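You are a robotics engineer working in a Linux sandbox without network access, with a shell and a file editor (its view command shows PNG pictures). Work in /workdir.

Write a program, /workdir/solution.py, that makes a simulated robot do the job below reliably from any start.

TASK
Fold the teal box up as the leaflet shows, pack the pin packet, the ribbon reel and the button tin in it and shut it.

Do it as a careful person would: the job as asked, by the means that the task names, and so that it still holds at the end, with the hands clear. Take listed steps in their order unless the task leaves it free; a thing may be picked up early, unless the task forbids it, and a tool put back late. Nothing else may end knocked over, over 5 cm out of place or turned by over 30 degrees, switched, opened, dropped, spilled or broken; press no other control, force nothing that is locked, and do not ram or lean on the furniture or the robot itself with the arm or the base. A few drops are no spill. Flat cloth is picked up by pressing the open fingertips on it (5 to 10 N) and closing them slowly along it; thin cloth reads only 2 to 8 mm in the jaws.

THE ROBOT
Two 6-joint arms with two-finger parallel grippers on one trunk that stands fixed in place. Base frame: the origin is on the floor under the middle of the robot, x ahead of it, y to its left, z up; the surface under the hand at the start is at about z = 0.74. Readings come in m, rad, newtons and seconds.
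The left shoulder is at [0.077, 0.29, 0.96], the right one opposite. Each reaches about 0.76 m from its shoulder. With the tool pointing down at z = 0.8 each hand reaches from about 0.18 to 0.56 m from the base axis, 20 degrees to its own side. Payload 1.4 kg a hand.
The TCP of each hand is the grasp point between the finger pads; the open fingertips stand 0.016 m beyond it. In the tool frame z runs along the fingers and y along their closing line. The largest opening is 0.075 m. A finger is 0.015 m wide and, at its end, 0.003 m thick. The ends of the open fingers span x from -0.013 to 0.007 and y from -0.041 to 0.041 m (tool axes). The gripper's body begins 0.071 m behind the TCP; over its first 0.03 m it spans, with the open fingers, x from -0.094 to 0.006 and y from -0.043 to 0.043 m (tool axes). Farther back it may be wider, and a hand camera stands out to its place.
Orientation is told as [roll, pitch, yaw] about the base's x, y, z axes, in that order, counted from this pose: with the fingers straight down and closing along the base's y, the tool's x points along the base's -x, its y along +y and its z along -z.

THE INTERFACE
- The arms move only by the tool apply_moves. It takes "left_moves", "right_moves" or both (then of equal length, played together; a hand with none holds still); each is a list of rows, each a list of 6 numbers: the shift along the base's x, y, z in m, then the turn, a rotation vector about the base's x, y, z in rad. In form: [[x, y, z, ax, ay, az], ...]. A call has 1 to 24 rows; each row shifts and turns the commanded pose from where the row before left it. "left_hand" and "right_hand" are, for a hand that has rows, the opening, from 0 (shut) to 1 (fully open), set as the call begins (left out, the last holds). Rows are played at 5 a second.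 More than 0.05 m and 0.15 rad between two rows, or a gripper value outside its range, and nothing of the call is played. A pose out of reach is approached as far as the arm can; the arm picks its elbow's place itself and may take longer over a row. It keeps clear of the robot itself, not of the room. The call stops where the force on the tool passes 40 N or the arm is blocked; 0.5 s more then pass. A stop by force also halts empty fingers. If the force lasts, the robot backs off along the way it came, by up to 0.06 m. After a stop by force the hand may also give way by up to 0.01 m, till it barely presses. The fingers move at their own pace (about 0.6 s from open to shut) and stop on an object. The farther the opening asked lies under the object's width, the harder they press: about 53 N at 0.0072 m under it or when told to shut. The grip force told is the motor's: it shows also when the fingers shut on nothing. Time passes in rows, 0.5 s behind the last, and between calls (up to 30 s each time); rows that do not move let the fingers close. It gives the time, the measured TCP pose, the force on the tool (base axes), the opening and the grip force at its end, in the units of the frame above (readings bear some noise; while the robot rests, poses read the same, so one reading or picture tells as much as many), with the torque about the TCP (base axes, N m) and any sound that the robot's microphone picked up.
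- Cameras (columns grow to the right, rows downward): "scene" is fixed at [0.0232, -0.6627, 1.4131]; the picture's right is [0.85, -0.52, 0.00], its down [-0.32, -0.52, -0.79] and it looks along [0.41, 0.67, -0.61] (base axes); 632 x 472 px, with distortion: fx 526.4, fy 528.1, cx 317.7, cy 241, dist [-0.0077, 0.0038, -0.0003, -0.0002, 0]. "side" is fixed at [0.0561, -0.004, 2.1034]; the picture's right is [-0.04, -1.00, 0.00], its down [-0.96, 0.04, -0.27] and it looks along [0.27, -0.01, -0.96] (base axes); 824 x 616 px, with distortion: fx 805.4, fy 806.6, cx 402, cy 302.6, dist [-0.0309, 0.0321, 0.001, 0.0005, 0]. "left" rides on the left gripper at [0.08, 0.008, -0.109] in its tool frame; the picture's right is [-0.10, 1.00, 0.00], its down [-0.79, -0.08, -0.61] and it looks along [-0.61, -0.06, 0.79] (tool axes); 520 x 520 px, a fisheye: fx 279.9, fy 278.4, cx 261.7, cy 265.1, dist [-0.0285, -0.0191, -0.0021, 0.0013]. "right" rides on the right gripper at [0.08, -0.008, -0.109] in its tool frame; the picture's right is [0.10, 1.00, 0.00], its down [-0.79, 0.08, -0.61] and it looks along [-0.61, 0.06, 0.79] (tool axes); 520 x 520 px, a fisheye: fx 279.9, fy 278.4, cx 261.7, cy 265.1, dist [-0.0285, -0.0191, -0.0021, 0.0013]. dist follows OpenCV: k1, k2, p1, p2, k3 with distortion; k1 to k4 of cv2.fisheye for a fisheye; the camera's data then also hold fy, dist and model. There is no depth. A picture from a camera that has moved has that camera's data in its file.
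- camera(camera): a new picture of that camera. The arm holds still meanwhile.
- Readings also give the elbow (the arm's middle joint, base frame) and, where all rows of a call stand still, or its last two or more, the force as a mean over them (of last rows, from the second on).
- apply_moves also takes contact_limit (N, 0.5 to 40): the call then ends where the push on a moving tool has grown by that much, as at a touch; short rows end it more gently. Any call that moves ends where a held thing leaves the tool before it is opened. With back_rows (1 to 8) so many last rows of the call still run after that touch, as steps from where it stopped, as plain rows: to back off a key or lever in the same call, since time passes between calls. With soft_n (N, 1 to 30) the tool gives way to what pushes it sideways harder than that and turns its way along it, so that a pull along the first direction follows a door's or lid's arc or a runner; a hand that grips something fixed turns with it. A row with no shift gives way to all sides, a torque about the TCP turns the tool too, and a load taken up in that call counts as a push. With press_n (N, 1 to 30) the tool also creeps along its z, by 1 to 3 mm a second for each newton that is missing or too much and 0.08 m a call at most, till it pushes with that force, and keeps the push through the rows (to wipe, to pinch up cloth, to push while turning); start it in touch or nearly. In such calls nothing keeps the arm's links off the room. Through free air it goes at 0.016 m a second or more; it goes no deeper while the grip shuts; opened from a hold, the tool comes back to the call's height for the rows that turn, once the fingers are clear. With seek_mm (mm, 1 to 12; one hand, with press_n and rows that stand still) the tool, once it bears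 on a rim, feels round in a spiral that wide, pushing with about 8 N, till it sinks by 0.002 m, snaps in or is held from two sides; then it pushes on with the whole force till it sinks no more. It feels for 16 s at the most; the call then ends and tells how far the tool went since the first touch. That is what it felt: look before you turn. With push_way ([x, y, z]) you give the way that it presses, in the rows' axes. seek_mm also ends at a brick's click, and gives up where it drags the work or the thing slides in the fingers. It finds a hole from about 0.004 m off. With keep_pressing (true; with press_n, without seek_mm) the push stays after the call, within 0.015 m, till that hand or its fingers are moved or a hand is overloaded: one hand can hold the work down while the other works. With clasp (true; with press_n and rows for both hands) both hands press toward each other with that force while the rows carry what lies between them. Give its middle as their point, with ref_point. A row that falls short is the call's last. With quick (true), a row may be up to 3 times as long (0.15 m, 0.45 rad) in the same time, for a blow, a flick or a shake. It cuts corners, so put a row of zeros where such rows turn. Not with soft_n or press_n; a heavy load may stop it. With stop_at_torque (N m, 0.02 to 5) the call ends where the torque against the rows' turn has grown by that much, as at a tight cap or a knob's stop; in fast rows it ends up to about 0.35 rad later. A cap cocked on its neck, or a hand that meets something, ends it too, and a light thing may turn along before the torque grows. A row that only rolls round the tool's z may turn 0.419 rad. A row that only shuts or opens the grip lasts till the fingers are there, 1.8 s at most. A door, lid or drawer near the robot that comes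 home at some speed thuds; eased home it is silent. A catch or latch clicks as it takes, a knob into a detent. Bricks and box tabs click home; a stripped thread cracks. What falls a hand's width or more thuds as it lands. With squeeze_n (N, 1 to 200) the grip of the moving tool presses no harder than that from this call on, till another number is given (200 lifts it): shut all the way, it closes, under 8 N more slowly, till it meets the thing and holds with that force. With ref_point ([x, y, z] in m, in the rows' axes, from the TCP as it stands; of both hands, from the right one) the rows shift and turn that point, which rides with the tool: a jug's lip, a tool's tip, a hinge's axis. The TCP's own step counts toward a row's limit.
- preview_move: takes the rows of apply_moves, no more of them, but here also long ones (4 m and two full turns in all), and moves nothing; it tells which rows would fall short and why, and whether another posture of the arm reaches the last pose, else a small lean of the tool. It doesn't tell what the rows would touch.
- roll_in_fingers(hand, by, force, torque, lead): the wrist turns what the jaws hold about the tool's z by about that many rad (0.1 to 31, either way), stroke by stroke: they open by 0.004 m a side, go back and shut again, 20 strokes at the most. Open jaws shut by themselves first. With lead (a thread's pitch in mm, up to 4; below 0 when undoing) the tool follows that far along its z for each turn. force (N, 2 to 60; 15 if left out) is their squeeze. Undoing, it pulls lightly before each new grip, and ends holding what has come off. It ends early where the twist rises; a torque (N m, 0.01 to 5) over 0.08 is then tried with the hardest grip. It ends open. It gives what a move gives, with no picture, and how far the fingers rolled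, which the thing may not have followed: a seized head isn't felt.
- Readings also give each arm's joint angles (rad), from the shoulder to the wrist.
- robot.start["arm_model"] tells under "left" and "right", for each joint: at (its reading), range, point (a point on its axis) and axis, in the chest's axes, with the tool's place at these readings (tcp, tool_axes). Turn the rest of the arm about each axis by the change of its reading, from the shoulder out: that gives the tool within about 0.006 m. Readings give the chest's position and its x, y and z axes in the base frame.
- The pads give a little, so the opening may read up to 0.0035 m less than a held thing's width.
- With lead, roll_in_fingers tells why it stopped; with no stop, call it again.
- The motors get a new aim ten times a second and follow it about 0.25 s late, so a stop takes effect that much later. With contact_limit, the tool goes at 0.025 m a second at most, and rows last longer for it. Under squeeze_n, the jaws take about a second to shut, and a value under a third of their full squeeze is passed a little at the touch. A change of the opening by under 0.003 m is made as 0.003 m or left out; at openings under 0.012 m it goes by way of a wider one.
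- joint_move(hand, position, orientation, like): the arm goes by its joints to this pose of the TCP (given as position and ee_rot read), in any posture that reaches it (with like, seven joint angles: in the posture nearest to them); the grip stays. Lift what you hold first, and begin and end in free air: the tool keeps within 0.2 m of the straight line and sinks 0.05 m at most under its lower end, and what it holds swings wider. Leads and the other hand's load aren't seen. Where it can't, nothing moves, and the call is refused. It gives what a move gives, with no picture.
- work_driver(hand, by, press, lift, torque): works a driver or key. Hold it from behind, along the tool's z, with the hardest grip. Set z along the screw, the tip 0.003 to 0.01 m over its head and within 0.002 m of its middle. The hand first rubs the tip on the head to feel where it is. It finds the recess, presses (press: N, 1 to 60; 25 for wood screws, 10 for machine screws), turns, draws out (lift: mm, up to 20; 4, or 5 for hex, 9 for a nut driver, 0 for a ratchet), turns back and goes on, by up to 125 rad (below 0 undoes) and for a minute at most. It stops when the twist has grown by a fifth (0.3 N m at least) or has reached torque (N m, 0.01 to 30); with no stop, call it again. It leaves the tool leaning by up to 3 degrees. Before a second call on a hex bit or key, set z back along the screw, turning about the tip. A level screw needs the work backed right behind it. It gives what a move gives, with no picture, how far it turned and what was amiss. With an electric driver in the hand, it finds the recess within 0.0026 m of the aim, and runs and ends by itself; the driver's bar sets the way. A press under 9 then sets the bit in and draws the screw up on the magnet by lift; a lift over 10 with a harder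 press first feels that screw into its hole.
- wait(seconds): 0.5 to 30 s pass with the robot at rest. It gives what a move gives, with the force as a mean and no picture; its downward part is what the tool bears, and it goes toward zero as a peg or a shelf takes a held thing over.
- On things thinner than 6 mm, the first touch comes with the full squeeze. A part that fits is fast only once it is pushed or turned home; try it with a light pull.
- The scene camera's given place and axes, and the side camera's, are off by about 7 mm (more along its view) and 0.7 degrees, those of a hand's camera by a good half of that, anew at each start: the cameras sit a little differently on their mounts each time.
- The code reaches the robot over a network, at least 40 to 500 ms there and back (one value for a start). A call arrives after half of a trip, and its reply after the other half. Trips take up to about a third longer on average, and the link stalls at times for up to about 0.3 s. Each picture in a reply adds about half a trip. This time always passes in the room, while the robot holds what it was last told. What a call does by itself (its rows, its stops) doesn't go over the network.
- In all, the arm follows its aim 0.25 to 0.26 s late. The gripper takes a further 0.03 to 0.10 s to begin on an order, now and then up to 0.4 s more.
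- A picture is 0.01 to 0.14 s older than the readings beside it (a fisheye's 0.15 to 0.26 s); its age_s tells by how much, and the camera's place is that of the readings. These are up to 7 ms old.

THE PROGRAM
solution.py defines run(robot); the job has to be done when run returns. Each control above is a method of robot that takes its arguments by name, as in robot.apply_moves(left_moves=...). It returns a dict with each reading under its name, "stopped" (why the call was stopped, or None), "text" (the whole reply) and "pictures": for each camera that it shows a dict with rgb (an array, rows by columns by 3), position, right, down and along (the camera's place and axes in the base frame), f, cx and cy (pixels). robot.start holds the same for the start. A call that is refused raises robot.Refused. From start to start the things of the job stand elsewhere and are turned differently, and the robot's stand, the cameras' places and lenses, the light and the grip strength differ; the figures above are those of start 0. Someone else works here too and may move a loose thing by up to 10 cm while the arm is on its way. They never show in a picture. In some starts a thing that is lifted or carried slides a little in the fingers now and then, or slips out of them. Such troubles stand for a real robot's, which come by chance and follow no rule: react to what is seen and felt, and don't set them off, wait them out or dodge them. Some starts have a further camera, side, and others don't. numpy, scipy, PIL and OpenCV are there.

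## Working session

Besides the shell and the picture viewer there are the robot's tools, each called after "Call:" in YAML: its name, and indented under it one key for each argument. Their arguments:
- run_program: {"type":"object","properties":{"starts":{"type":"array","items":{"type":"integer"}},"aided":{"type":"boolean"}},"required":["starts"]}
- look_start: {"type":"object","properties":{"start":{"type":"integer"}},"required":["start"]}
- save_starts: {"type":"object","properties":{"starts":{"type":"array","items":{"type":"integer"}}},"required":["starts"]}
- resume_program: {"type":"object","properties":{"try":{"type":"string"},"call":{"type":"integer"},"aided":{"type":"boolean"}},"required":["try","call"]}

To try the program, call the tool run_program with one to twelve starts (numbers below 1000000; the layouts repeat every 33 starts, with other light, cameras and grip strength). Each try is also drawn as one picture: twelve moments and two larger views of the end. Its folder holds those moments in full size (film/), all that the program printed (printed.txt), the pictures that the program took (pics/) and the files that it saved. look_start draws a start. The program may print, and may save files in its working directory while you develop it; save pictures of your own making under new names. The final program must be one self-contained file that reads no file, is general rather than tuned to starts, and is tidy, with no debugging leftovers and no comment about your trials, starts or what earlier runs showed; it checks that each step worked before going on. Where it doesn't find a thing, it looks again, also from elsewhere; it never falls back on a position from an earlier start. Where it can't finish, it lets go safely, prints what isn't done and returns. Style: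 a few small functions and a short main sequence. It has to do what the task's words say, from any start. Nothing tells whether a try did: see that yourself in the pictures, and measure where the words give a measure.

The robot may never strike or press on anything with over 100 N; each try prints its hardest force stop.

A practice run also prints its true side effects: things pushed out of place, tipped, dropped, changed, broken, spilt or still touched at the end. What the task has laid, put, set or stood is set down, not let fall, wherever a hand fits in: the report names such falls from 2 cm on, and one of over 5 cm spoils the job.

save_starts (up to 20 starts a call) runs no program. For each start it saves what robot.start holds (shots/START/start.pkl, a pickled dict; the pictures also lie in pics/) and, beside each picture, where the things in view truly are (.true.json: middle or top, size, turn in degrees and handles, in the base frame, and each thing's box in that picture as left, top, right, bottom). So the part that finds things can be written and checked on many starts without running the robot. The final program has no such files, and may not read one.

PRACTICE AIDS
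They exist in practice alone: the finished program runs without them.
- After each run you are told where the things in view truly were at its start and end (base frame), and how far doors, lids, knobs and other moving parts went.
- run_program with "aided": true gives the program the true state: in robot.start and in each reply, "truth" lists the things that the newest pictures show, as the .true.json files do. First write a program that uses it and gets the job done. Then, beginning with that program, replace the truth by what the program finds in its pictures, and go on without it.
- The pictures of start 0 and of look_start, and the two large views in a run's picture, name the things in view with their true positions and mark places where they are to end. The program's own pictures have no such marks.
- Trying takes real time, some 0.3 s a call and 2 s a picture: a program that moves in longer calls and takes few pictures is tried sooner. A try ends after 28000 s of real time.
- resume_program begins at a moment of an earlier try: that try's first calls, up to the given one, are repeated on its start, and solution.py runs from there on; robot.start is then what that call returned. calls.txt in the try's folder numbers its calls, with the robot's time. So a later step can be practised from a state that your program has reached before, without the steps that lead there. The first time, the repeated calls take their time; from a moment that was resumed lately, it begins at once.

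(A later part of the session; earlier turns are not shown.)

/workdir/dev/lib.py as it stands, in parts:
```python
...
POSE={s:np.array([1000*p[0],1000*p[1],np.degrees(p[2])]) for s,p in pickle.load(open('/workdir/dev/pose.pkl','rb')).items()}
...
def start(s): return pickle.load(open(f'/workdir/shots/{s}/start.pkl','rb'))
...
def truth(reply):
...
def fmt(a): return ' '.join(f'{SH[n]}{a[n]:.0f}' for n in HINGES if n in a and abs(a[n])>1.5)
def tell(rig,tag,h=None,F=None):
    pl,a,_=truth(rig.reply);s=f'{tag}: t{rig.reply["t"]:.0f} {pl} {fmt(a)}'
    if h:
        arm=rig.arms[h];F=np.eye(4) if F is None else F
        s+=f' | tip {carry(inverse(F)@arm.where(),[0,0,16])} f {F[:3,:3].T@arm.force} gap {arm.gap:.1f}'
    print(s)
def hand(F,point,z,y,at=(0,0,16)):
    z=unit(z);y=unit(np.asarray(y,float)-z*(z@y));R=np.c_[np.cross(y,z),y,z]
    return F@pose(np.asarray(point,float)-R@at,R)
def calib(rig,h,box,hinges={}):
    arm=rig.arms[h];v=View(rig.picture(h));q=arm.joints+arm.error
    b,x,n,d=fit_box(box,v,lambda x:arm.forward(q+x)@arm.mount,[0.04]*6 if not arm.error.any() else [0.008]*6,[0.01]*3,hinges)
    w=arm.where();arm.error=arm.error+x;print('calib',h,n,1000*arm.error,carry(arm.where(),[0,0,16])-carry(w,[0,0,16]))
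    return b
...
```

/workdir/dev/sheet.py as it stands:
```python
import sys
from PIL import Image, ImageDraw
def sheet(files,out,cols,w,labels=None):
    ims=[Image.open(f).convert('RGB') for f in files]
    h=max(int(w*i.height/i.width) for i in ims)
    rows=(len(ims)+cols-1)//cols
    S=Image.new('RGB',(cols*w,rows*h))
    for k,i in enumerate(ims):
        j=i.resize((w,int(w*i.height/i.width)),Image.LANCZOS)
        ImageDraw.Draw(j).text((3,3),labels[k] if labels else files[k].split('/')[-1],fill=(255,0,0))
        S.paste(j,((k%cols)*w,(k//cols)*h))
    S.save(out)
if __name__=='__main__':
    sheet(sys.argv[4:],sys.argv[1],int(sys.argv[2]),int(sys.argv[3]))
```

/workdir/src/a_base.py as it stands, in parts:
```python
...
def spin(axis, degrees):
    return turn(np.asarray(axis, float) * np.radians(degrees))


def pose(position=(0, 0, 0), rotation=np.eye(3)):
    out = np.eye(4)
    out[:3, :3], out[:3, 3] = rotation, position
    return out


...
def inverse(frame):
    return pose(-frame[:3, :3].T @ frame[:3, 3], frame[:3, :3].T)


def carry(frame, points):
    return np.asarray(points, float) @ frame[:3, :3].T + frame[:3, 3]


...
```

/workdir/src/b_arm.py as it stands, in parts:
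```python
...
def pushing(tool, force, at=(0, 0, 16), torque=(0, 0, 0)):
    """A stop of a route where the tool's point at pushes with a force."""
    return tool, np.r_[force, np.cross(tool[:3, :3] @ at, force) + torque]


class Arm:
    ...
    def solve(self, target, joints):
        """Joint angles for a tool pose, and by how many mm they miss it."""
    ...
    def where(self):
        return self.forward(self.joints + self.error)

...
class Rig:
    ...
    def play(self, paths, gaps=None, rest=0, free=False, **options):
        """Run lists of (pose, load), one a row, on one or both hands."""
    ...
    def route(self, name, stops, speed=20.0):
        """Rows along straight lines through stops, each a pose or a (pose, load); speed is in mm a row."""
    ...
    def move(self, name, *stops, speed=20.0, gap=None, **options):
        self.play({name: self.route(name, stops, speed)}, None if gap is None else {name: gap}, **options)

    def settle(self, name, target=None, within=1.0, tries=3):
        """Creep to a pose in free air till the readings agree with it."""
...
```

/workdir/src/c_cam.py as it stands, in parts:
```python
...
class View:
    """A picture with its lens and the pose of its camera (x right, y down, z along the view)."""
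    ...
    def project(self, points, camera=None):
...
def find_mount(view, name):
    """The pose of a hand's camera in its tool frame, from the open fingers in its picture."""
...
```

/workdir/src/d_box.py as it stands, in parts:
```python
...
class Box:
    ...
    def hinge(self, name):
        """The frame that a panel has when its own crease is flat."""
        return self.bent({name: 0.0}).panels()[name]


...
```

```bash
cd /workdir; cat src/c_cam.py src/d_box.py dev/lib.py; cat solution.py
```

```text
# ---------------------------------------------------------------- cameras

class View:
    """A picture with its lens and the pose of its camera (x right, y down, z along the view)."""

    def __init__(self, picture):
        self.lens, self.rgb = picture, np.asarray(picture["rgb"])
        axes = np.array([picture["right"], picture["down"], picture["along"]], float).T
        self.pose = pose(1000 * np.array(picture["position"]), turn(turn_of(axes)))
        self.colour = cv2.GaussianBlur(self.rgb.astype(np.float32), (0, 0), 0.6)
        red, green, blue = np.moveaxis(self.colour, -1, 0)
        self.teal = (green + blue - 2 * red) / (red + green + blue + 30)

    def project(self, points, camera=None):
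        lens, k = self.lens, self.lens["dist"]
        x, y, z = np.moveaxis(carry(inverse(self.pose if camera is None else camera), points), -1, 0)
        if lens["model"] == "fisheye":
            radius = np.maximum(np.hypot(x, y), 1e-9)
            angle = np.arctan2(radius, z)
            scale = angle * np.polyval([k[3], k[2], k[1], k[0], 1], np.minimum(angle ** 2, 2.5)) / radius
            u, v = x * scale, y * scale
        else:
            a, b = x / np.maximum(z, 1), y / np.maximum(z, 1)
            r2 = a * a + b * b
            scale = np.polyval([k[4], k[1], k[0], 1], np.minimum(r2, 1))
            u = a * scale + 2 * k[2] * a * b + k[3] * (r2 + 2 * a * a)
            v = b * scale + 2 * k[3] * a * b + k[2] * (r2 + 2 * b * b)
        return np.stack([lens["f"] * u + lens["cx"], lens["fy"] * v + lens["cy"]], -1)

    def across(self, points, tangents, camera=None):
        """Pixels of points on an edge, and the edge's normals in the picture."""
        pixels = self.project(points, camera)
        along = unit(self.project(points + 0.5 * tangents, camera) - pixels)
        return pixels, np.c_[along[:, 1], -along[:, 0]]

    def sample(self, image, pixels):
        if image.ndim == 3:
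            return np.stack([self.sample(image[..., k], pixels) for k in range(3)], -1)
        return map_coordinates(image, [pixels[..., 1], pixels[..., 0]], order=1)


def peaks(strength, offsets):
    """Place and height of the highest peak in each row."""
    best, rows = np.clip(strength.argmax(1), 1, strength.shape[1] - 2), np.arange(len(strength))
    a, b, c = (strength[rows, best + k] for k in (-1, 0, 1))
    shift = np.clip(0.5 * (a - c) / np.minimum(a - 2 * b + c, -1e-3), -1, 1)
    return offsets[best] + shift * (offsets[1] - offsets[0]), b


def finger_edges():
    """Points and tangents of the open fingers' outline as the hand's camera sees it, in the tool frame."""
    lines = [[(6, 40.3, 15), (6, 44.7, -10)], [(6, 46.4, -15), (6, 60.8, -50)], [(6, 37.9, 15.5), (6, 39.5, 15.5)],
             [(-6.5, 37.5, 14), (-18.7, 37.5, 0)], [(-18.7, 37.5, 0), (-34.8, 37.5, -25)]]
    points, tangents = [], []
    for a, b in np.concatenate([lines, np.array(lines) * [1, -1, 1]]):
        count = 3 + int(np.linalg.norm(b - a) / 2.5)
        points += list(np.linspace(a, b, count))
        tangents += [unit(b - a)] * count
    return np.array(points), np.array(tangents)


def find_mount(view, name):
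    """The pose of a hand's camera in its tool frame, from the open fingers in its picture."""
    s = 1 if name == "right" else -1
    axes = np.array([[0.0975 * s, 0.9952, 0], [-0.787, 0.0771 * s, -0.6121], [-0.6092, 0.0596 * s, 0.7908]]).T
    built, shift = pose([80, -8 * s, -109], turn(turn_of(axes))), np.zeros(6)
    points, tangents = finger_edges()
    for reach in (14, 10, 7, 5, 3, 2, 2):
        pixels, normals = view.across(points, tangents, nudged(built, shift))
        offsets = np.arange(-reach - 0.5, reach + 0.6, 0.5)
        colours = view.sample(view.colour, pixels[:, None] + normals[:, None] * offsets[:, None])
        change = colours[:, 2:] - colours[:, :-2]
        offset, height = peaks(np.linalg.norm(change - 0.7 * change.mean(-1, keepdims=True), axis=-1), offsets[1:-1])
        found, normals = pixels + normals * offset[:, None], normals * (height > 4)[:, None]
        fit = least_squares(lambda x: np.r_[((view.project(points, nudged(built, x)) - found) * normals).sum(1),
                                            x[:3] / 4, x[3:] / 0.005],
                            shift, loss="soft_l1", f_scale=0.5, x_scale=[1, 1, 1, 0.01, 0.01, 0.01])
        shift = fit.x
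    return nudged(built, shift), np.mean(np.minimum(np.abs(fit.fun[:-6]), 2) + (height <= 4))


# ---------------------------------------------------------------- the box

# The box's frame: the origin is under the middle of its bottom, y runs toward the lid, z up.
CARD = 2.7


def both_ways(half):
    return half + [(-x, y) for x, y in reversed(half)]


def blank_panels():
    """For each panel of the flat blank: its parent, a point of its crease, the way away from it, its outline."""
    panels = {
        "bottom": (None, (0, 0), (0, 1), both_ways([(81.5, -76.6), (81.5, 76.6)])),
        "front": ("bottom", (0, -76.6), (0, -1), both_ways([(82.6, -119.7), (82.6, -76.6)])),
        "rim": ("front", (0, -119.7), (0, -1), both_ways([(78.6, -126.4), (78.8, -119.7)])),
        "inner": ("rim", (0, -126.4), (0, -1), both_ways([(27, -166.3), (29, -169), (61, -169), (63, -166.3),
                                                          (75.7, -166.3), (78.6, -126.4)])),
        "back": ("bottom", (0, 76.6), (0, 1), both_ways([(81.5, 76.6), (81.5, 119.7)])),
        "lid": ("back", (0, 119.7), (0, 1), both_ways([(77.1, 119.7), (77.1, 262.7)])),
        "flap": ("lid", (0, 262.7), (0, 1), both_ways([(72.7, 262.7), (60.5, 298.5)])),
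    }
    for side, s in (("left", -1), ("right", 1)):
        for name, parent, (x, y), (dx, dy), outline in [
            ("side", "bottom", (81.5, 0), (1, 0), [(81.5, -73.2), (124.6, -73.2), (124.6, 73.2), (81.5, 73.2)]),
            ("front ear", side + " side", (103.5, -73.2), (0, -1),
             [(84.7, -73.2), (84.7, -127.3), (112, -127.3), (122.6, -107), (122.6, -73.2)]),
            ("back ear", side + " side", (103.5, 73.2), (0, 1),
             [(84.7, 73.2), (122.6, 73.2), (122.6, 104), (112.5, 124.5), (84.7, 124.5)]),
            ("wing", "lid", (77.1, 191.2), (1, 0),
             [(77.1, 126), (86.5, 130), (97, 140), (104, 150), (112, 166.5), (112, 244), (77.1, 257.5)]),
        ]:
            panels[f"{side} {name}"] = (parent, (s * x, y), (s * dx, dy), [(s * u, v) for u, v in outline[::s]])
    return panels


PANELS = blank_panels()
HINGES = list(PANELS)[1:]


def crease(name):
    """A panel's own frame in the flat blank: x along its crease, y away from it, z to its inner face."""
    _, point, away, _ = PANELS[name]
    away = np.r_[away, 0.0]
    return pose(np.r_[point, CARD / 2], np.c_[np.cross(away, Z), away, Z])


CREASES = {name: crease(name) for name in PANELS}
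OUTLINES = {name: carry(inverse(CREASES[name]), np.c_[panel[3], [CARD / 2] * len(panel[3])])[:, :2]
            for name, panel in PANELS.items()}


class Box:
    """Where the box is believed to be, and how far each crease is folded."""

    def __init__(self, place, angles=None):
        self.place = np.array(place, float)
        self.angles = dict(angles or dict.fromkeys(HINGES, 0.0))

    def frame(self):
        return pose([self.place[0], self.place[1], TABLE], spin(Z, self.place[2]))

    def bent(self, angles):
        return Box(self.place, {**self.angles, **angles})

    def panels(self):
        frames = {"bottom": self.frame() @ CREASES["bottom"]}
        for name in HINGES:
            parent = PANELS[name][0]
            frames[name] = (frames[parent] @ inverse(CREASES[parent]) @ CREASES[name]
                            @ pose(rotation=spin(X, self.angles[name])))
        return frames

    def hinge(self, name):
        """The frame that a panel has when its own crease is flat."""
        return self.bent({name: 0.0}).panels()[name]


def inside(outline, points, margin=0.0):
    """Which points lie in the hull of an outline, widened by margin."""
    hull = cv2.convexHull(outline.astype(np.float32))[:, 0].astype(float)
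    along = unit(np.roll(hull, -1, 0) - hull)
    out = np.c_[along[:, 1], -along[:, 0]]
    return (points @ out.T - (hull * out).sum(1)).max(-1) < margin


def first_hit(frames, eye, points):
    """How far along the ray from eye to each point (1 is at the point) the box is first met."""
    nearest = np.full(len(points), np.inf)
    for name, frame in frames.items():
        start, ends = carry(inverse(frame), eye), carry(inverse(frame), points)
        for face in (-CARD / 2, CARD / 2):
            share = (face - start[2]) / (ends[:, 2] - start[2] + 1e-9)
            hit = (share > 0) & inside(OUTLINES[name], start[:2] + share[:, None] * (ends - start)[:, :2])
            nearest = np.where(hit, np.minimum(nearest, share), nearest)
    return nearest


def rim_points(name, spacing=4.0):
    """Points round a panel's outline with the outward normals there, in its own frame."""
    outline, points, normals = OUTLINES[name], [], []
    for a, b in zip(outline, np.roll(outline, -1, 0)):
        length = np.linalg.norm(b - a)
        if length > 6:
            along, count = (b - a) / length, int(length / spacing)
            points += [a + along * (1.5 + (length - 3) * (k + 0.5) / count) for k in range(count)]
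            normals += [(along[1], -along[0])] * count
    return np.pad(points, ((0, 0), (0, 1))), np.pad(normals, ((0, 0), (0, 1)))


RIMS = {name: rim_points(name) for name in PANELS}


def box_edges(box, view, camera):
    """The box's visible edges: panel, place in it, pixel, outward normal, and whether no card lies behind."""
    frames, eye, parts = box.panels(), camera[:3, 3], []
    for index, (name, frame) in enumerate(frames.items()):
        points, out = RIMS[name]
        seen_from = carry(inverse(frame), eye)
        facing = np.where(((seen_from - points) * out).sum(1) > 0, -1, 1)
        local = points + np.outer(facing * np.sign(seen_from[2]) * CARD / 2, Z)
        world, along = carry(frame, local), np.cross(Z, out) @ frame[:3, :3].T
        aside = unit(np.cross(along, world - eye))
        aside *= np.sign((aside * (world - carry(frame, points - out))).sum(1))[:, None]
        parts.append((np.full(len(points), index), local, world, along, aside))
    panel, local, world, along, aside = (np.concatenate(column) for column in zip(*parts))
    distance = np.linalg.norm(world - eye, axis=1)
    beyond = world + aside * (2.5 * distance / view.lens["f"])[:, None]
    behind = np.minimum(first_hit(frames, eye, beyond), first_hit(frames, eye, (world + beyond) / 2))
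    pixels, normals = view.across(world, along, camera)
    normals *= np.sign(((view.project(beyond, camera) - pixels) * normals).sum(1))[:, None]
    keep = ((behind - 1) * distance > 6) & ((first_hit(frames, eye, world - 0.3 * aside) - 1) * distance > -6)
    keep &= (pixels > 3).all(1) & (pixels < np.array(view.rgb.shape[1::-1]) - 4).all(1)
    return panel[keep], local[keep], pixels[keep], normals[keep], np.isinf(behind[keep])


def match_outline(box, view, camera, reach):
    """Pair points of the box's outline with the nearest edge between card and table in the picture."""
    panel, local, pixels, normals, clear = box_edges(box, view, camera)
    panel, local, pixels, normals = panel[clear], local[clear], pixels[clear], normals[clear]
    offsets = np.arange(-reach - 3, reach + 3.1, 0.5)
    line = pixels[:, None] + normals[:, None] * offsets[:, None]
    teal, red = view.sample(view.teal, line), view.sample(view.colour[..., 0], line)
    rise = red[:, 7:-5] - red[:, 5:-7]
    border = (teal[:, :-12] > 0.12) & (teal[:, 12:] < -0.08)
    offset, height = peaks(rise * border, offsets[6:-6])
    good = height > 3
    return panel[good], local[good], (pixels + normals * offset[:, None])[good], normals[good]


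def fit_box(box, view, camera_at, camera_spread, place_spread, hinge_spread, reaches=(20, 12, 7, 4, 3, 2)):
    """Fit the camera's error, the box's place and some of its hinges to a picture; spreads are the priors."""
    spread = np.r_[camera_spread, place_spread, list(hinge_spread.values())]
    count = len(camera_spread)

    def state(x):
        x = x * spread
        angles = {name: box.angles[name] + change for name, change in zip(hinge_spread, x[count + 3:])}
        return Box(box.place + x[count:count + 3], {**box.angles, **angles}), camera_at(x[:count])

    def misses(x):
        trial, camera = state(x)
        frames = np.array(list(trial.panels().values()))[panel]
        world = np.einsum("kij,kj->ki", frames[:, :3, :3], local) + frames[:, :3, 3]
        return ((view.project(world, camera) - found) * normals).sum(1)

    x, miss = np.zeros(len(spread)), np.zeros(0)
    for reach in reaches:
        trial, camera = state(x)
        panel, local, found, normals = match_outline(trial, view, camera, reach)
        miss = misses(x)
        slope = np.array([(misses(x + 1e-3 * e) - miss) / 1e-3 for e in np.eye(len(x))]).T
        step = np.zeros(len(x))
        for scale in reach * np.array([0.6, 0.4, 0.3, 0.2, 0.15, 0.15]):
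            weight = 1 / (1 + ((miss + slope @ step) / scale) ** 2) ** 2 / max(0.8, scale) ** 2
            normal = slope.T @ (weight[:, None] * slope) + np.eye(len(x))
            step = -np.linalg.solve(normal, slope.T @ (weight * miss) + x)
        x = x + step
        miss = miss + slope @ step
    doubt = np.sqrt(np.diag(np.linalg.inv(normal))) * spread
    return state(x)[0], x[:count] * spread[:count], int((np.abs(miss) < 0.7).sum()), doubt

import glob,os
exec(compile(''.join(open(f).read() for f in sorted(glob.glob('/workdir/src/[a-x]_*.py'))),'lib','exec'))
import json,pickle
np.set_printoptions(precision=1,suppress=True,linewidth=220)
POSE={s:np.array([1000*p[0],1000*p[1],np.degrees(p[2])]) for s,p in pickle.load(open('/workdir/dev/pose.pkl','rb')).items()}
def load(f):
    c=json.load(open(f.replace('.png','.json')));c['rgb']=cv2.imread(f)[...,::-1];return c
def start(s): return pickle.load(open(f'/workdir/shots/{s}/start.pkl','rb'))
def overlay(box,view,camera,k=2):
    im=cv2.resize(view.rgb[...,::-1],None,fx=k,fy=k,interpolation=cv2.INTER_CUBIC)
    _,_,px,n,cl=box_edges(box,view,camera)
    for p,c in zip(px,cl): cv2.circle(im,tuple(int(round((v+.5)*k-.5)) for v in p),1,(0,0,255) if c else (0,255,255),-1)
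    return im
NAMES={'inner wall':'inner','wall top':'rim','front wall':'front','back wall':'back','left lid wing':'left wing','right lid wing':'right wing','lid flap':'flap'}
def truth(reply):
    T=reply.get('truth') or []
    T=T['things'] if isinstance(T,dict) else T
    a={};pl=None;oth={}
    for t in T:
        n=t['name']
        if n=='teal box': pl=np.array([1000*t['centre'][0],1000*t['centre'][1],t['yaw'],1000*t['centre'][2],t['tilt']])
        elif 'now' in t: n=n[9:];a[NAMES.get(n,n)]=t['now']
        else: oth[n]=t
    return pl,a,oth
SH={'front':'F','rim':'Rim','inner':'In','back':'B','lid':'Lid','flap':'Fl','left side':'LS','right side':'RS','left front ear':'LF','right front ear':'RF','left back ear':'LB','right back ear':'RB','left wing':'LW','right wing':'RW'}
def fmt(a): return ' '.join(f'{SH[n]}{a[n]:.0f}' for n in HINGES if n in a and abs(a[n])>1.5)
def tell(rig,tag,h=None,F=None):
    pl,a,_=truth(rig.reply);s=f'{tag}: t{rig.reply["t"]:.0f} {pl} {fmt(a)}'
    if h:
        arm=rig.arms[h];F=np.eye(4) if F is None else F
        s+=f' | tip {carry(inverse(F)@arm.where(),[0,0,16])} f {F[:3,:3].T@arm.force} gap {arm.gap:.1f}'
    print(s)
def hand(F,point,z,y,at=(0,0,16)):
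    z=unit(z);y=unit(np.asarray(y,float)-z*(z@y));R=np.c_[np.cross(y,z),y,z]
    return F@pose(np.asarray(point,float)-R@at,R)
def calib(rig,h,box,hinges={}):
    arm=rig.arms[h];v=View(rig.picture(h));q=arm.joints+arm.error
    b,x,n,d=fit_box(box,v,lambda x:arm.forward(q+x)@arm.mount,[0.04]*6 if not arm.error.any() else [0.008]*6,[0.01]*3,hinges)
    w=arm.where();arm.error=arm.error+x;print('calib',h,n,1000*arm.error,carry(arm.where(),[0,0,16])-carry(w,[0,0,16]))
    return b
def save(rig,name='state.pkl',**k):
    pickle.dump((rig.arms,k),open(name,'wb'))
import sys;sys.path.insert(0,'/workdir/dev')
from lib import *
def run(robot):
    rig=Rig(robot);box=Box(POSE[24]);B=box.frame();W=np.eye(4)
    for h in HANDS: rig.arms[h].mount=find_mount(View(robot.start['pictures'][h]),h)[0]
    H=box.hinge('right front ear')@pose([-4.5,0,0]);R=H[:3,:3];print(carry(inverse(B)@H,[0,0,0]))
    arm=rig.arms['right']
    def st(z,al,gap,y=-12):
        return hand(H,[0,y,z],spin(X,al)@-Z,Y*sg,at=(0,-gap/2*sg,16))
    sg=1
    if arm.solve(st(30,0,70),arm.joints)[1]>1 or abs(arm.solve(st(30,0,70),arm.joints)[0][5])>1.57: sg=-1
    rig.play({'right':rig.route('right',[st(40,-2,73)]),'left':rig.route('left',[pose([250,300,1000],DOWN)])},{'right':73},rest=1,free=True)
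    calib(rig,'right',box)
    rig.move('right',st(9,-2,73),speed=8,free=True);rig.settle('right');calib(rig,'right',box);rig.settle('right',st(7,-2,73))
    def show(tag):
        T=inverse(H)@arm.where();tell(rig,tag);print('    in',carry(T,[0,-arm.gap/2*sg,16]),'out',carry(T,[0,arm.gap/2*sg,16]),'f',R.T@arm.force,'tq',1000*R.T@rig.reply['right_torque'],'gap',round(arm.gap,1),rig.reply['right_grasp_force'])
    show('hover')
    rig.move('right',pushing(st(2,-2,73),-8*Z),speed=4,rest=1);show('down')
    rig.move('right',pushing(st(2,-2,66),-10*Z,(0,-15*sg,16)),speed=4,rest=6,gap=0,squeeze_n=6);show('shut')
    for al in (5,12,20,30,40):
        rig.move('right',pushing(st(2,al,65),-14*Z,(0,-33*sg,16),R@[60,0,0]),speed=6,rest=1);show(f'al{al}')
    rig.picture('right');rig.picture('scene')
    rig.move('right',pushing(st(2,40,65),-8*Z,(0,-33*sg,16)),rest=2,gap=75,squeeze_n=200);show('open')
    rig.move('right',st(60,30,75),speed=8);show('off')
    rig.picture('scene')
```

```bash
cd /workdir; ls start0/pics runs/010_start24 runs/010_start24/pics; cat runs/010_start24/printed.txt; ls view | tail -40
```

```text
runs/010_start24:
calls.txt
film
film.png
pics
printed.txt
solution.py

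runs/010_start24/pics:
000_left.json
000_left.png
000_right.json
000_right.png
000_scene.json
000_scene.png
000_side.json
000_side.png
002_right.json
002_right.png
008_right.json
008_right.png
022_right.json
022_right.png
023_scene.json
023_scene.png
026_scene.json
026_scene.png

start0/pics:
000_left.json
000_left.png
000_right.json
000_right.png
000_scene.json
000_scene.png
000_side.json
000_side.png
[108.  -73.2   1.4]
calib right 167 [-11.3  -8.   14.2  -1.2 -14.  -44.8] [-0.6 -4.5 -0.2]
calib right 137 [ -9.5  -5.1  13.8  -6.9 -11.3 -55.1] [ 1.1  0.6 -0.9]
hover: t11 [ 421.  -31. -115.  741.    0.] 
    in [ -1.4 -11.    6.1] out [-2.  64.   3.8] f [ 0.2 -0.5  0.5] tq [-21.6  23.1  10. ] gap 75.0 0.0
down: t13 [ 421.  -31. -115.  742.    0.] 
    in [ -1.7 -10.2   0.9] out [-2.3 64.8 -1.2] f [-0.5  0.1 10.2] tq [-362.5   -1.1  -40. ] gap 75.0 0.0
shut: t16 [ 420.  -31. -115.  742.    0.] 
    in [-2.4 -9.3  0.5] out [-2.8 57.9 -1.5] f [-1.3  2.2 11. ] tq [-422.7  -61.7   30. ] gap 67.2 5.5
al5: t17 [ 420.  -31. -115.  742.    0.] RF9
    in [-2.7 -9.1  0.2] out [-3.1 57.5  6.6] f [-0.6  1.6 14.5] tq [-547.   -30.6  -60. ] gap 66.9 4.2
al12: t19 [ 420.  -31. -115.  742.    0.] RF17
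    in [-2.8 -7.2  0.4] out [-3.2 55.2 13.9] f [-1.4  0.9 14.6] tq [-440.1  -47.6   20. ] gap 63.9 5.6
al20: t21 [ 420.  -30. -115.  742.    0.] RF5
    in [-2.2 -3.   0.5] out [-2.4 42.8 17.7] f [-1.2  0.2 12.8] tq [-273.9  -26.5   40. ] gap 48.9 0.0
al30: t23 [ 414.  -28. -116.  742.    0.] RF5
    in [-0.9  5.2  1.2] out [-1.2 18.9  8.8] f [-1.9 -0.2 10.4] tq [38.7 83.7 40. ] gap 15.6 0.2
al40: t25 [ 412.  -27. -116.  742.    0.] RF5
    in [-0.4  8.8  1.4] out [-0.4  9.5  1.9] f [-1.9  2.2  6.3] tq [ 14.   17.4 -30. ] gap 0.9 0.1
open: t26 [ 412.  -27. -116.  742.    0.] RF5
    in [-0.7  6.7  1.4] out [ 0.7 58.2 54.6] f [1.1 2.7 9.7] tq [-47.7 -87.9  20. ] gap 74.1 0.0
off: t28 [ 420.  -28. -115.  742.    0.] RF5
    in [  5.3 -14.2  58. ] out [ 4.1 51.1 94.9] f [ 1.9 -1.1 -0.3] tq [-33.7 -70.4  10. ] gap 75.0 0.0
a.png
b.png
```

View /workdir/start0/pics/000_scene.png

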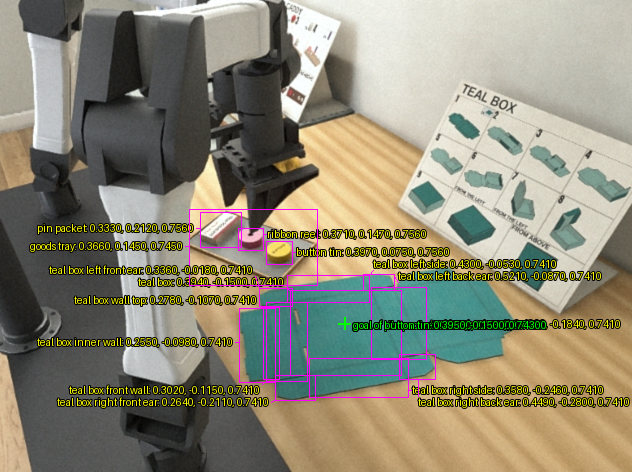

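View /workdir/runs/010_start24/film.png

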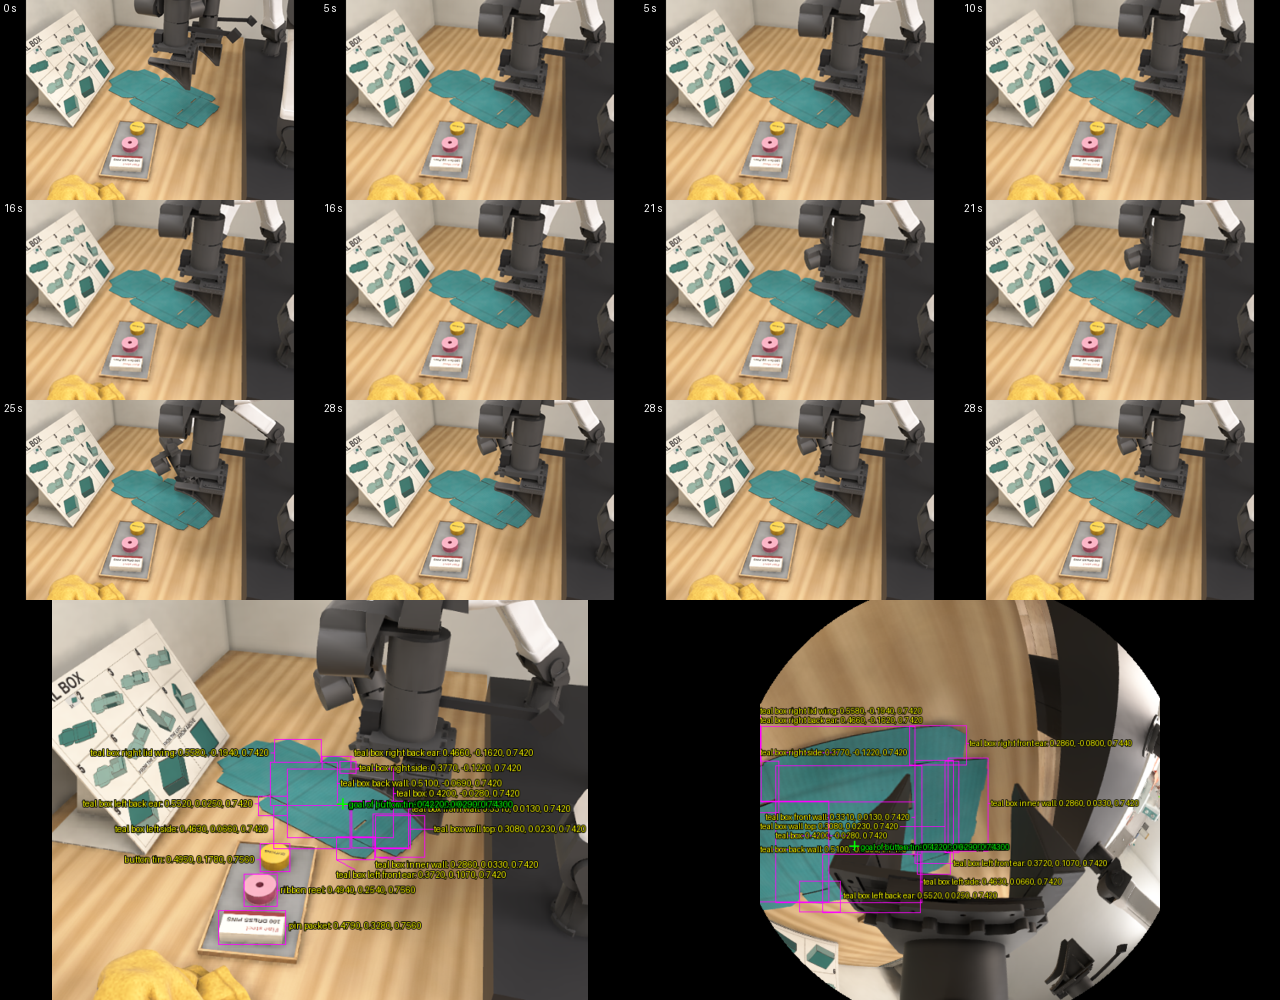

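```bash
cd /workdir; cat > solution.py <<'E'
import sys;sys.path.insert(0,'/workdir/dev')
from lib import *
def run(robot):
    rig=Rig(robot);box=Box(POSE[24]);h='right'
    for k in HANDS: rig.arms[k].mount=find_mount(View(robot.start['pictures'][k]),k)[0]
    arm=rig.arms[h];H=box.hinge('right side');R=H[:3,:3]
    def st(z,al,gap,y=-18):
        return hand(H,[0,y,z],spin(X,al)@-Z,Y*sg,at=(0,-gap/2*sg,16))
    sg=1
    if arm.solve(st(30,0,70),arm.joints)[1]>1 or abs(arm.solve(st(30,0,70),arm.joints)[0][5])>1.57: sg=-1
    print(sg,arm.solve(st(30,0,70),arm.joints))
    rig.play({'right':rig.route('right',[st(40,-2,66)]),'left':rig.route('left',[pose([250,300,1000],DOWN)])},{'right':66},rest=1,free=True)
    calib(rig,h,box)
    def show(tag):
        T=inverse(H)@arm.where();tell(rig,tag);print('    in',carry(T,[0,-arm.gap/2*sg,16]),'out',carry(T,[0,arm.gap/2*sg,16]),'f',R.T@arm.force,'gap',round(arm.gap,1),rig.reply['right_grasp_force'])
    for F,N,rolls in [(15,28,(4,8,12,16)),(18,32,(25,)),(18,32,(25,))]:
        pl,a,_=truth(rig.reply);box=Box(pl[:3],{**box.angles,**a});H=box.hinge('right side');R=H[:3,:3]
        rig.move(h,st(9,-2,66),speed=8,free=True);rig.settle(h);box=calib(rig,h,box);rig.settle(h,st(7,-2,66))
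        rig.move(h,pushing(st(2,-2,66),-N*Z,(0,-20*sg,16)),speed=12,rest=1);show('down')
        rig.move(h,pushing(st(2,-2,61),-N*Z,(0,-22*sg,16)),rest=5,gap=0,squeeze_n=F);show('shut')
        for al in rolls:
            rig.move(h,pushing(st(2,al,61-al*.15),-N*Z,(0,-30*sg,16),R@[260,0,0]),speed=14,rest=0);show(f'al{al}')
        rig.move(h,pushing(st(2,al,61),-8*Z,(0,-30*sg,16)),rest=2,gap=66,squeeze_n=200,speed=40);show('open')
        rig.move(h,st(45,10,66),st(45,-2,66),speed=12);show('off')
E
```

```text
(no output)
```

Call:
run_program:
  starts: [24]
  aided: true

```text
start 24: the program crashed; ended at 13 s after 11 calls; force stops 1, the hardest at 40 N; side effects: notions is still touched; picture: runs/011_start24/film.png
truly, at the start (base frame, m): teal box middle [0.421, -0.031, 0.741], turned -115.0 degrees; pin packet middle [0.479, 0.328, 0.756], turned 10.0 degrees; teal box inside top [0.423, -0.032, 0.743], turned -115.0 degrees; ribbon reel middle [0.494, 0.254, 0.756], turned -173.0 degrees; button tin middle [0.495, 0.178, 0.756], turned -1.0 degrees; teal box inner wall middle [0.287, 0.03, 0.741], turned to 0.0 degrees (shut 90.0, open 0.0); teal box right front ear middle [0.287, -0.083, 0.741], turned to -0.0 degrees (shut 90.0, open 0.0); teal box wall top middle [0.309, 0.02, 0.741], turned to -0.0 degrees (shut 90.0, open 0.0); teal box front wall middle [0.332, 0.01, 0.741], turned to -0.0 degrees (shut 90.0, open 0.0); teal box right side middle [0.378, -0.125, 0.741], turned to 0.0 degrees (shut 90.0, open 0.0); teal box left front ear middle [0.373, 0.104, 0.741], turned to -0.0 degrees (shut 90.0, open 0.0); teal box left side middle [0.464, 0.062, 0.741], turned to 0.0 degrees (shut 90.0, open 0.0); goods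 tray middle [0.489, 0.254, 0.745], turned 7.0 degrees; teal box right back ear middle [0.467, -0.166, 0.741], turned to 0.0 degrees (shut 90.0, open 0.0); teal box back wall middle [0.51, -0.072, 0.741], turned to -0.0 degrees (shut 90.0, open 0.0); teal box left back ear middle [0.553, 0.021, 0.741], turned to 0.0 degrees (shut 90.0, open 0.0)
truly, at the end (base frame, m): teal box middle [0.421, -0.032, 0.741], turned -115.0 degrees; pin packet middle [0.479, 0.328, 0.756], turned 10.0 degrees; teal box inside top [0.422, -0.033, 0.743], turned -115.0 degrees; ribbon reel middle [0.494, 0.254, 0.756], turned -173.0 degrees; button tin middle [0.495, 0.178, 0.756], turned -1.0 degrees; teal box right side middle [0.378, -0.126, 0.742], turned to 0.1 degrees (shut 90.0, open 0.0); teal box right front ear middle [0.287, -0.084, 0.742], turned to 0.0 degrees (shut 90.0, open 0.0); teal box right back ear middle [0.467, -0.166, 0.742], turned to 0.1 degrees (shut 90.0, open 0.0); teal box front wall middle [0.331, 0.009, 0.742], turned to 0.0 degrees (shut 90.0, open 0.0); teal box back wall middle [0.51, -0.073, 0.741], turned to 0.0 degrees (shut 90.0, open 0.0); teal box wall top middle [0.309, 0.019, 0.742], turned to -0.0 degrees (shut 90.0, open 0.0); teal box inner wall middle [0.287, 0.03, 0.742], turned to -0.0 degrees (shut 90.0, open 0.0); teal box right lid wing middle [0.558, -0.198, 0.742], turned to 0.0 degrees (shut 90.0, open 0.0); teal box left side middle [0.464, 0.062, 0.742], turned to 0.0 degrees (shut 90.0, open 0.0); teal box lid middle [0.595, -0.112, 0.742], turned to -0.0 degrees (shut 90.0, open 0.0); teal box left front ear middle [0.373, 0.104, 0.742], turned to 0.0 degrees (shut 90.0, open 0.0)
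truly, parts that move: teal box inner wall turns from 90 (shut) to 0 (open) degrees: 0 at the start, 0 to 0 on the way, -0 at the end; teal box right front ear turns from 90 (shut) to 0 (open) degrees: -0 at the start, -0 to -0 on the way, 0 at the end; teal box wall top turns from 90 (shut) to 0 (open) degrees: -0 at the start, -0 to -0 on the way, -0 at the end; teal box front wall turns from 90 (shut) to 0 (open) degrees: -0 at the start, -0 to -0 on the way, 0 at the end; teal box right side turns from 90 (shut) to 0 (open) degrees: 0 at the start, 0 to 0.1 on the way, 0.1 at the end; teal box left front ear turns from 90 (shut) to 0 (open) degrees: -0 at the start, -0 to -0 on the way, 0 at the end; teal box left side turns from 90 (shut) to 0 (open) degrees: 0 at the start, 0 to 0 on the way, 0 at the end; teal box right back ear turns from 90 (shut) to 0 (open) degrees: 0 at the start, 0 to 0.1 on the way, 0.1 at the end
-1 (array([0.4, 0.7, 1.7, 0.7, 1.6, 0.8]), np.float64(0.0010298889356036797))
calib right 164 [ -6.8  -3.9   3.7   4.9  -9.4 -52. ] [-2.2 -3.5  1.1]
calib right 152 [-10.7  -4.8   1.6   2.5  -7.1 -41.6] [ 2.6 -0.5  0.6]
down: t12 [ 421.  -31. -115.  741.    0.] 
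    in [ 5.7 -7.8 -6.4] out [ 5.9 58.2 -6.7] f [ 0.7  1.6 29.2] gap 66.0 0.0
Traceback (most recent call last):
  File "solution.py", line 20, in run
    rig.move(h,pushing(st(2,-2,61),-N*Z,(0,-22*sg,16)),rest=5,gap=0,squeeze_n=F);show('shut')
    ~~~~~~~~^^^^^^^^^^^^^^^^^^^^^^^^^^^^^^^^^^^^^^^^^^^^^^^^^^^^^^^^^^^^^^^^^^^^
  File "lib", line 213, in move
  File "lib", line 193, in play
lib.Trouble: a move was stopped: stopped in row 3 (right hand): the force on the tool passed its limit at 40 N (the readings are from after the stop); the commanded pose is now the measured one
```

```bash
cd /workdir; cat runs/011_start24/calls.txt | cut -c1-220; ls runs/011_start24/film; python3 dev/sheet.py view/a.png 2 640 $(ls runs/011_start24/film/* | tail -4)
```

```text
1 3.1 s apply_moves
2 3.1 s camera
3 4.8 s apply_moves
4 5.8 s apply_moves
5 6.8 s apply_moves
6 6.8 s camera
7 7.9 s apply_moves
8 8.9 s apply_moves
9 10.1 s apply_moves
10 12.5 s apply_moves
11 13.4 s apply_moves
00_0s.png
01_0s.png
02_6s.png
03_6s.png
04_6s.png
05_6s.png
06_12s.png
07_12s.png
08_12s.png
09_12s.png
10_13s.png
11_13s.png
```

View /workdir/view/a.png

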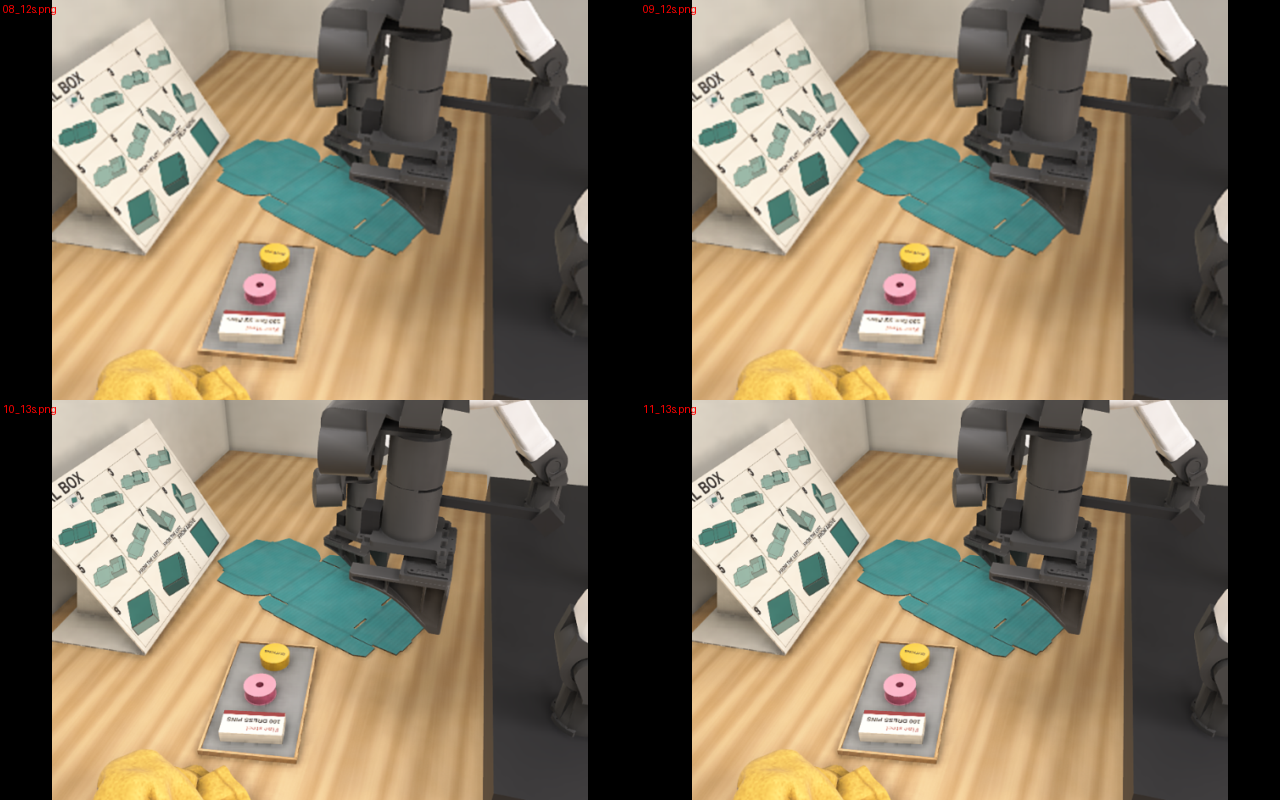

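```bash
cd /workdir; cat > solution.py <<'E'
import sys;sys.path.insert(0,'/workdir/dev')
from lib import *
def run(robot):
    rig=Rig(robot);box=Box(POSE[24])
    for k in HANDS: rig.arms[k].mount=find_mount(View(robot.start['pictures'][k]),k)[0]
    def st(z,al,gap,y=-16):
        return hand(H,[0,y,z],spin(X,al)@-Z,Y*sg,at=(0,-gap/2*sg,16))
    def show(tag):
        T=inverse(H)@arm.where();tell(rig,tag);print('    in',carry(T,[0,-arm.gap/2*sg,16]),'out',carry(T,[0,arm.gap/2*sg,16]),'f',R.T@arm.force,'gap',round(arm.gap,1),rig.reply[h+'_grasp_force'])
    for h,ear,off,F,N,roll in [('right','right front ear',4.5,6,13,26),('left','left front ear',-4.5,9,18,26)]:
        arm=rig.arms[h];o='left' if h=='right' else 'right'
        pl,a,_=truth(robot.wait(seconds=0.5));box=Box(pl[:3],{**box.angles,**a})
        H=box.hinge(ear)@pose([off,0,0]);R=H[:3,:3]
        sg=1
        if arm.solve(st(30,0,70),arm.joints)[1]>1 or abs(arm.solve(st(30,0,70),arm.joints)[0][5])>1.57: sg=-1
        rig.play({h:rig.route(h,[st(120,-2,75),st(40,-2,75)]),o:rig.route(o,[pose([250,300*(1 if o=='left' else -1),1000],DOWN)])},{h:75},rest=1,free=True)
        calib(rig,h,box)
        rig.move(h,st(9,-2,75),speed=8,free=True);rig.settle(h);calib(rig,h,box);rig.settle(h,st(7,-2,75))
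        rig.move(h,st(2,-2,75),pushing(st(2,-2,75),-N*Z,(0,-15*sg,16)),speed=5,rest=1);show('down')
        rig.move(h,pushing(st(2,-2,70),-N*Z,(0,-20*sg,16)),rest=3,gap=0,squeeze_n=F);show('shut')
        rig.move(h,pushing(st(2,0,70),-N*Z,(0,-33*sg,16),R@[40,0,0]),pushing(st(2,roll,68),-N*Z,(0,-33*sg,16),R@[70,0,0]),speed=28,rest=0);show(f'roll')
        rig.move(h,pushing(st(2,roll,68),-N*Z,(0,-33*sg,16),R@[70,0,0]),rest=3);show(f'hold')
        rig.move(h,pushing(st(2,roll,75),-5*Z,(0,-33*sg,16)),rest=2,gap=75,squeeze_n=200,speed=40);show('open')
        rig.move(h,st(20,roll,75,y=-10),st(90,10,75),speed=12);show('off')
    print(fmt(truth(robot.wait(seconds=20))[1]))
E
```

```text
(no output)
```

Call:
run_program:
  starts: [24]
  aided: true

```text
start 24: the program ran to its end; ended at 67 s after 30 calls; force stops 0; side effects: none; picture: runs/012_start24/film.png
truly, at the start (base frame, m): teal box middle [0.421, -0.031, 0.741], turned -115.0 degrees; pin packet middle [0.479, 0.328, 0.756], turned 10.0 degrees; teal box inside top [0.423, -0.032, 0.743], turned -115.0 degrees; ribbon reel middle [0.494, 0.254, 0.756], turned -173.0 degrees; button tin middle [0.495, 0.178, 0.756], turned -1.0 degrees; teal box inner wall middle [0.287, 0.03, 0.741], turned to 0.0 degrees (shut 90.0, open 0.0); teal box right front ear middle [0.287, -0.083, 0.741], turned to -0.0 degrees (shut 90.0, open 0.0); teal box wall top middle [0.309, 0.02, 0.741], turned to -0.0 degrees (shut 90.0, open 0.0); teal box front wall middle [0.332, 0.01, 0.741], turned to -0.0 degrees (shut 90.0, open 0.0); teal box right side middle [0.378, -0.125, 0.741], turned to 0.0 degrees (shut 90.0, open 0.0); teal box left front ear middle [0.373, 0.104, 0.741], turned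 to -0.0 degrees (shut 90.0, open 0.0); teal box left side middle [0.464, 0.062, 0.741], turned to 0.0 degrees (shut 90.0, open 0.0); goods tray middle [0.489, 0.254, 0.745], turned 7.0 degrees; teal box right back ear middle [0.467, -0.166, 0.741], turned to 0.0 degrees (shut 90.0, open 0.0); teal box back wall middle [0.51, -0.072, 0.741], turned to -0.0 degrees (shut 90.0, open 0.0); teal box left back ear middle [0.553, 0.021, 0.741], turned to 0.0 degrees (shut 90.0, open 0.0)
truly, at the end (base frame, m): teal box middle [0.416, -0.03, 0.742], turned -115.0 degrees; pin packet middle [0.479, 0.328, 0.756], turned 10.0 degrees; teal box inside top [0.418, -0.031, 0.743], turned -115.0 degrees; ribbon reel middle [0.494, 0.254, 0.756], turned -173.0 degrees; button tin middle [0.495, 0.178, 0.756], turned -1.0 degrees; teal box left front ear middle [0.369, 0.105, 0.747], turned to 11.7 degrees (shut 90.0, open 0.0); teal box left side middle [0.46, 0.063, 0.742], turned to -0.0 degrees (shut 90.0, open 0.0); teal box front wall middle [0.327, 0.011, 0.742], turned to 0.2 degrees (shut 90.0, open 0.0); teal box wall top middle [0.305, 0.021, 0.742], turned to -0.0 degrees (shut 90.0, open 0.0); teal box inner wall middle [0.282, 0.032, 0.742], turned to -0.0 degrees (shut 90.0, open 0.0); teal box left back ear middle [0.548, 0.022, 0.742], turned to 0.1 degrees (shut 90.0, open 0.0); goods tray middle [0.489, 0.254, 0.745], turned 7.0 degrees; teal box right front ear middle [0.282, -0.082, 0.747], turned to 11.2 degrees (shut 90.0, open 0.0); teal box back wall middle [0.505, -0.072, 0.742], turned to -0.1 degrees (shut 90.0, open 0.0); teal box right side middle [0.373, -0.124, 0.742], turned to -0.0 degrees (shut 90.0, open 0.0); teal box right back ear middle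 [0.462, -0.165, 0.742], turned to 0.0 degrees (shut 90.0, open 0.0)
truly, parts that move: teal box inner wall turns from 90 (shut) to 0 (open) degrees: 0 at the start, 0 to 0 on the way, -0 at the end; teal box right front ear turns from 90 (shut) to 0 (open) degrees: -0 at the start, -0 to 11.2 on the way, 11.2 at the end; teal box wall top turns from 90 (shut) to 0 (open) degrees: -0 at the start, -0 to -0 on the way, -0 at the end; teal box front wall turns from 90 (shut) to 0 (open) degrees: -0 at the start, -0 to 0.2 on the way, 0.2 at the end; teal box right side turns from 90 (shut) to 0 (open) degrees: 0 at the start, 0 to 0 on the way, -0 at the end; teal box left front ear turns from 90 (shut) to 0 (open) degrees: -0 at the start, -0 to 11.8 on the way, 11.7 at the end; teal box left side turns from 90 (shut) to 0 (open) degrees: 0 at the start, -0.1 to 0 on the way, -0 at the end; teal box right back ear turns from 90 (shut) to 0 (open) degrees: 0 at the start, 0 to 0 on the way, 0 at the end
calib right 163 [ -8.3  -4.8  11.2  -2.3 -13.1 -43.1] [-0.4 -3.3 -0.7]
calib right 126 [-14.   -4.2  11.   -9.6 -11.6 -47.2] [ 2.9 -0.3 -0.4]
down: t12 [ 421.  -31. -115.  742.    0.] 
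    in [ -1.1 -14.3   0.3] out [-0.6 60.7 -2.1] f [-1.  -1.4 17.4] gap 75.0 0.2
shut: t14 [ 420.  -31. -115.  742.    0.] 
    in [ -2.1 -14.    0.2] out [-1.5 55.6 -1.8] f [-1.4  1.2 13.8] gap 69.6 9.1
roll: t16 [ 421.  -31. -115.  742.    0.] RF11
    in [ -2.  -10.5   0.9] out [-1.8 38.1 25.1] f [-1.1  0.8 11.3] gap 54.3 0.0
hold: t17 [ 418.  -29. -115.  742.    0.] RF11
    in [-0.5 -3.9  1.1] out [-0.7 24.2 14.8] f [-0.7  0.1  9.3] gap 31.2 0.0
open: t18 [ 418.  -29. -115.  742.    0.] RF11
    in [ 0.2 -3.7  2.4] out [ 1.  61.  38.5] f [1.2 0.1 5.2] gap 74.1 0.1
off: t20 [ 418.  -29. -115.  742.    0.] RF11
    in [ -0.9 -14.2  87.8] out [ -1.   58.9 101.3] f [ 1.3 -1.5  0.5] gap 74.4 0.0
calib left 176 [-10.4  -1.9   2.3  -1.4  -5.5  -1.4] [ 1.3  2.6 -0.1]
calib left 132 [-10.7  -2.6   1.   -3.8  -8.4  -5.8] [ 0.9 -1.3  0.4]
down: t37 [ 418.  -29. -115.  742.    0.] RF11
    in [ -1.5 -11.5  -0.6] out [-1.  63.5 -2.4] f [-0.4 -1.4 21.9] gap 75.0 0.1
shut: t39 [ 417.  -29. -115.  742.    0.] RF11
    in [ 0.7 -8.7 -0.3] out [ 0.9 57.  -1.2] f [-0.3  2.6 20.4] gap 65.7 12.5
roll: t41 [ 419.  -31. -115.  742.    0.] LF12 RF11
    in [-1.5 -1.8  1.8] out [-1.  40.3 23.6] f [-0.4  0.9 15.1] gap 47.4 0.0
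hold: t42 [ 417.  -31. -115.  742.    0.] LF12 RF11
    in [-2.7  2.   1.9] out [-2.3 23.5 12.4] f [ 0.2  0.  15.3] gap 24.0 0.1
open: t44 [ 416.  -30. -115.  742.    0.] LF12 RF11
    in [-2.5  1.5  4.3] out [-2.1 66.6 41. ] f [-1.1 -1.2  7. ] gap 74.7 0.0
off: t46 [ 416.  -30. -115.  742.    0.] LF12 RF11
    in [ -2.6 -14.9  88. ] out [ -2.5  58.9 101.7] f [-0.3 -2.5 -0.3] gap 75.0 0.0
LF12 RF11
```

```bash
cd /workdir; cat > dev/plan.py <<'E'
import sys;sys.path.insert(0,'/workdir/dev')
from lib import *
k=4.0
xs=np.arange(950,50,-k);ys=np.arange(500,-650,-k)
P=np.stack(list(np.meshgrid(xs,ys,indexing='ij'))+[np.full((len(xs),len(ys)),TABLE)],-1)
tiles=[]
for s in range(33):
    v=View(start(s)['pictures']['side']);px=v.project(P).astype(np.float32)
    im=cv2.remap(v.rgb[...,::-1].copy(),px[...,0],px[...,1],cv2.INTER_LINEAR)
    for x in range(100,1000,100):
        for y in range(-600,501,100): cv2.circle(im,(int((500-y)/k),int((950-x)/k)),2 if y==0 or x==400 else 1,(0,0,255),-1)
    cv2.putText(im,str(s),(3,16),0,0.6,(0,0,255),2)
    tiles.append(im)
tiles+= [tiles[0]*0]*3
cv2.imwrite('view/a.png',np.vstack([np.hstack(tiles[i:i+6]) for i in range(0,36,6)]))
E
python3 dev/plan.py
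```

```text
(no output)
```

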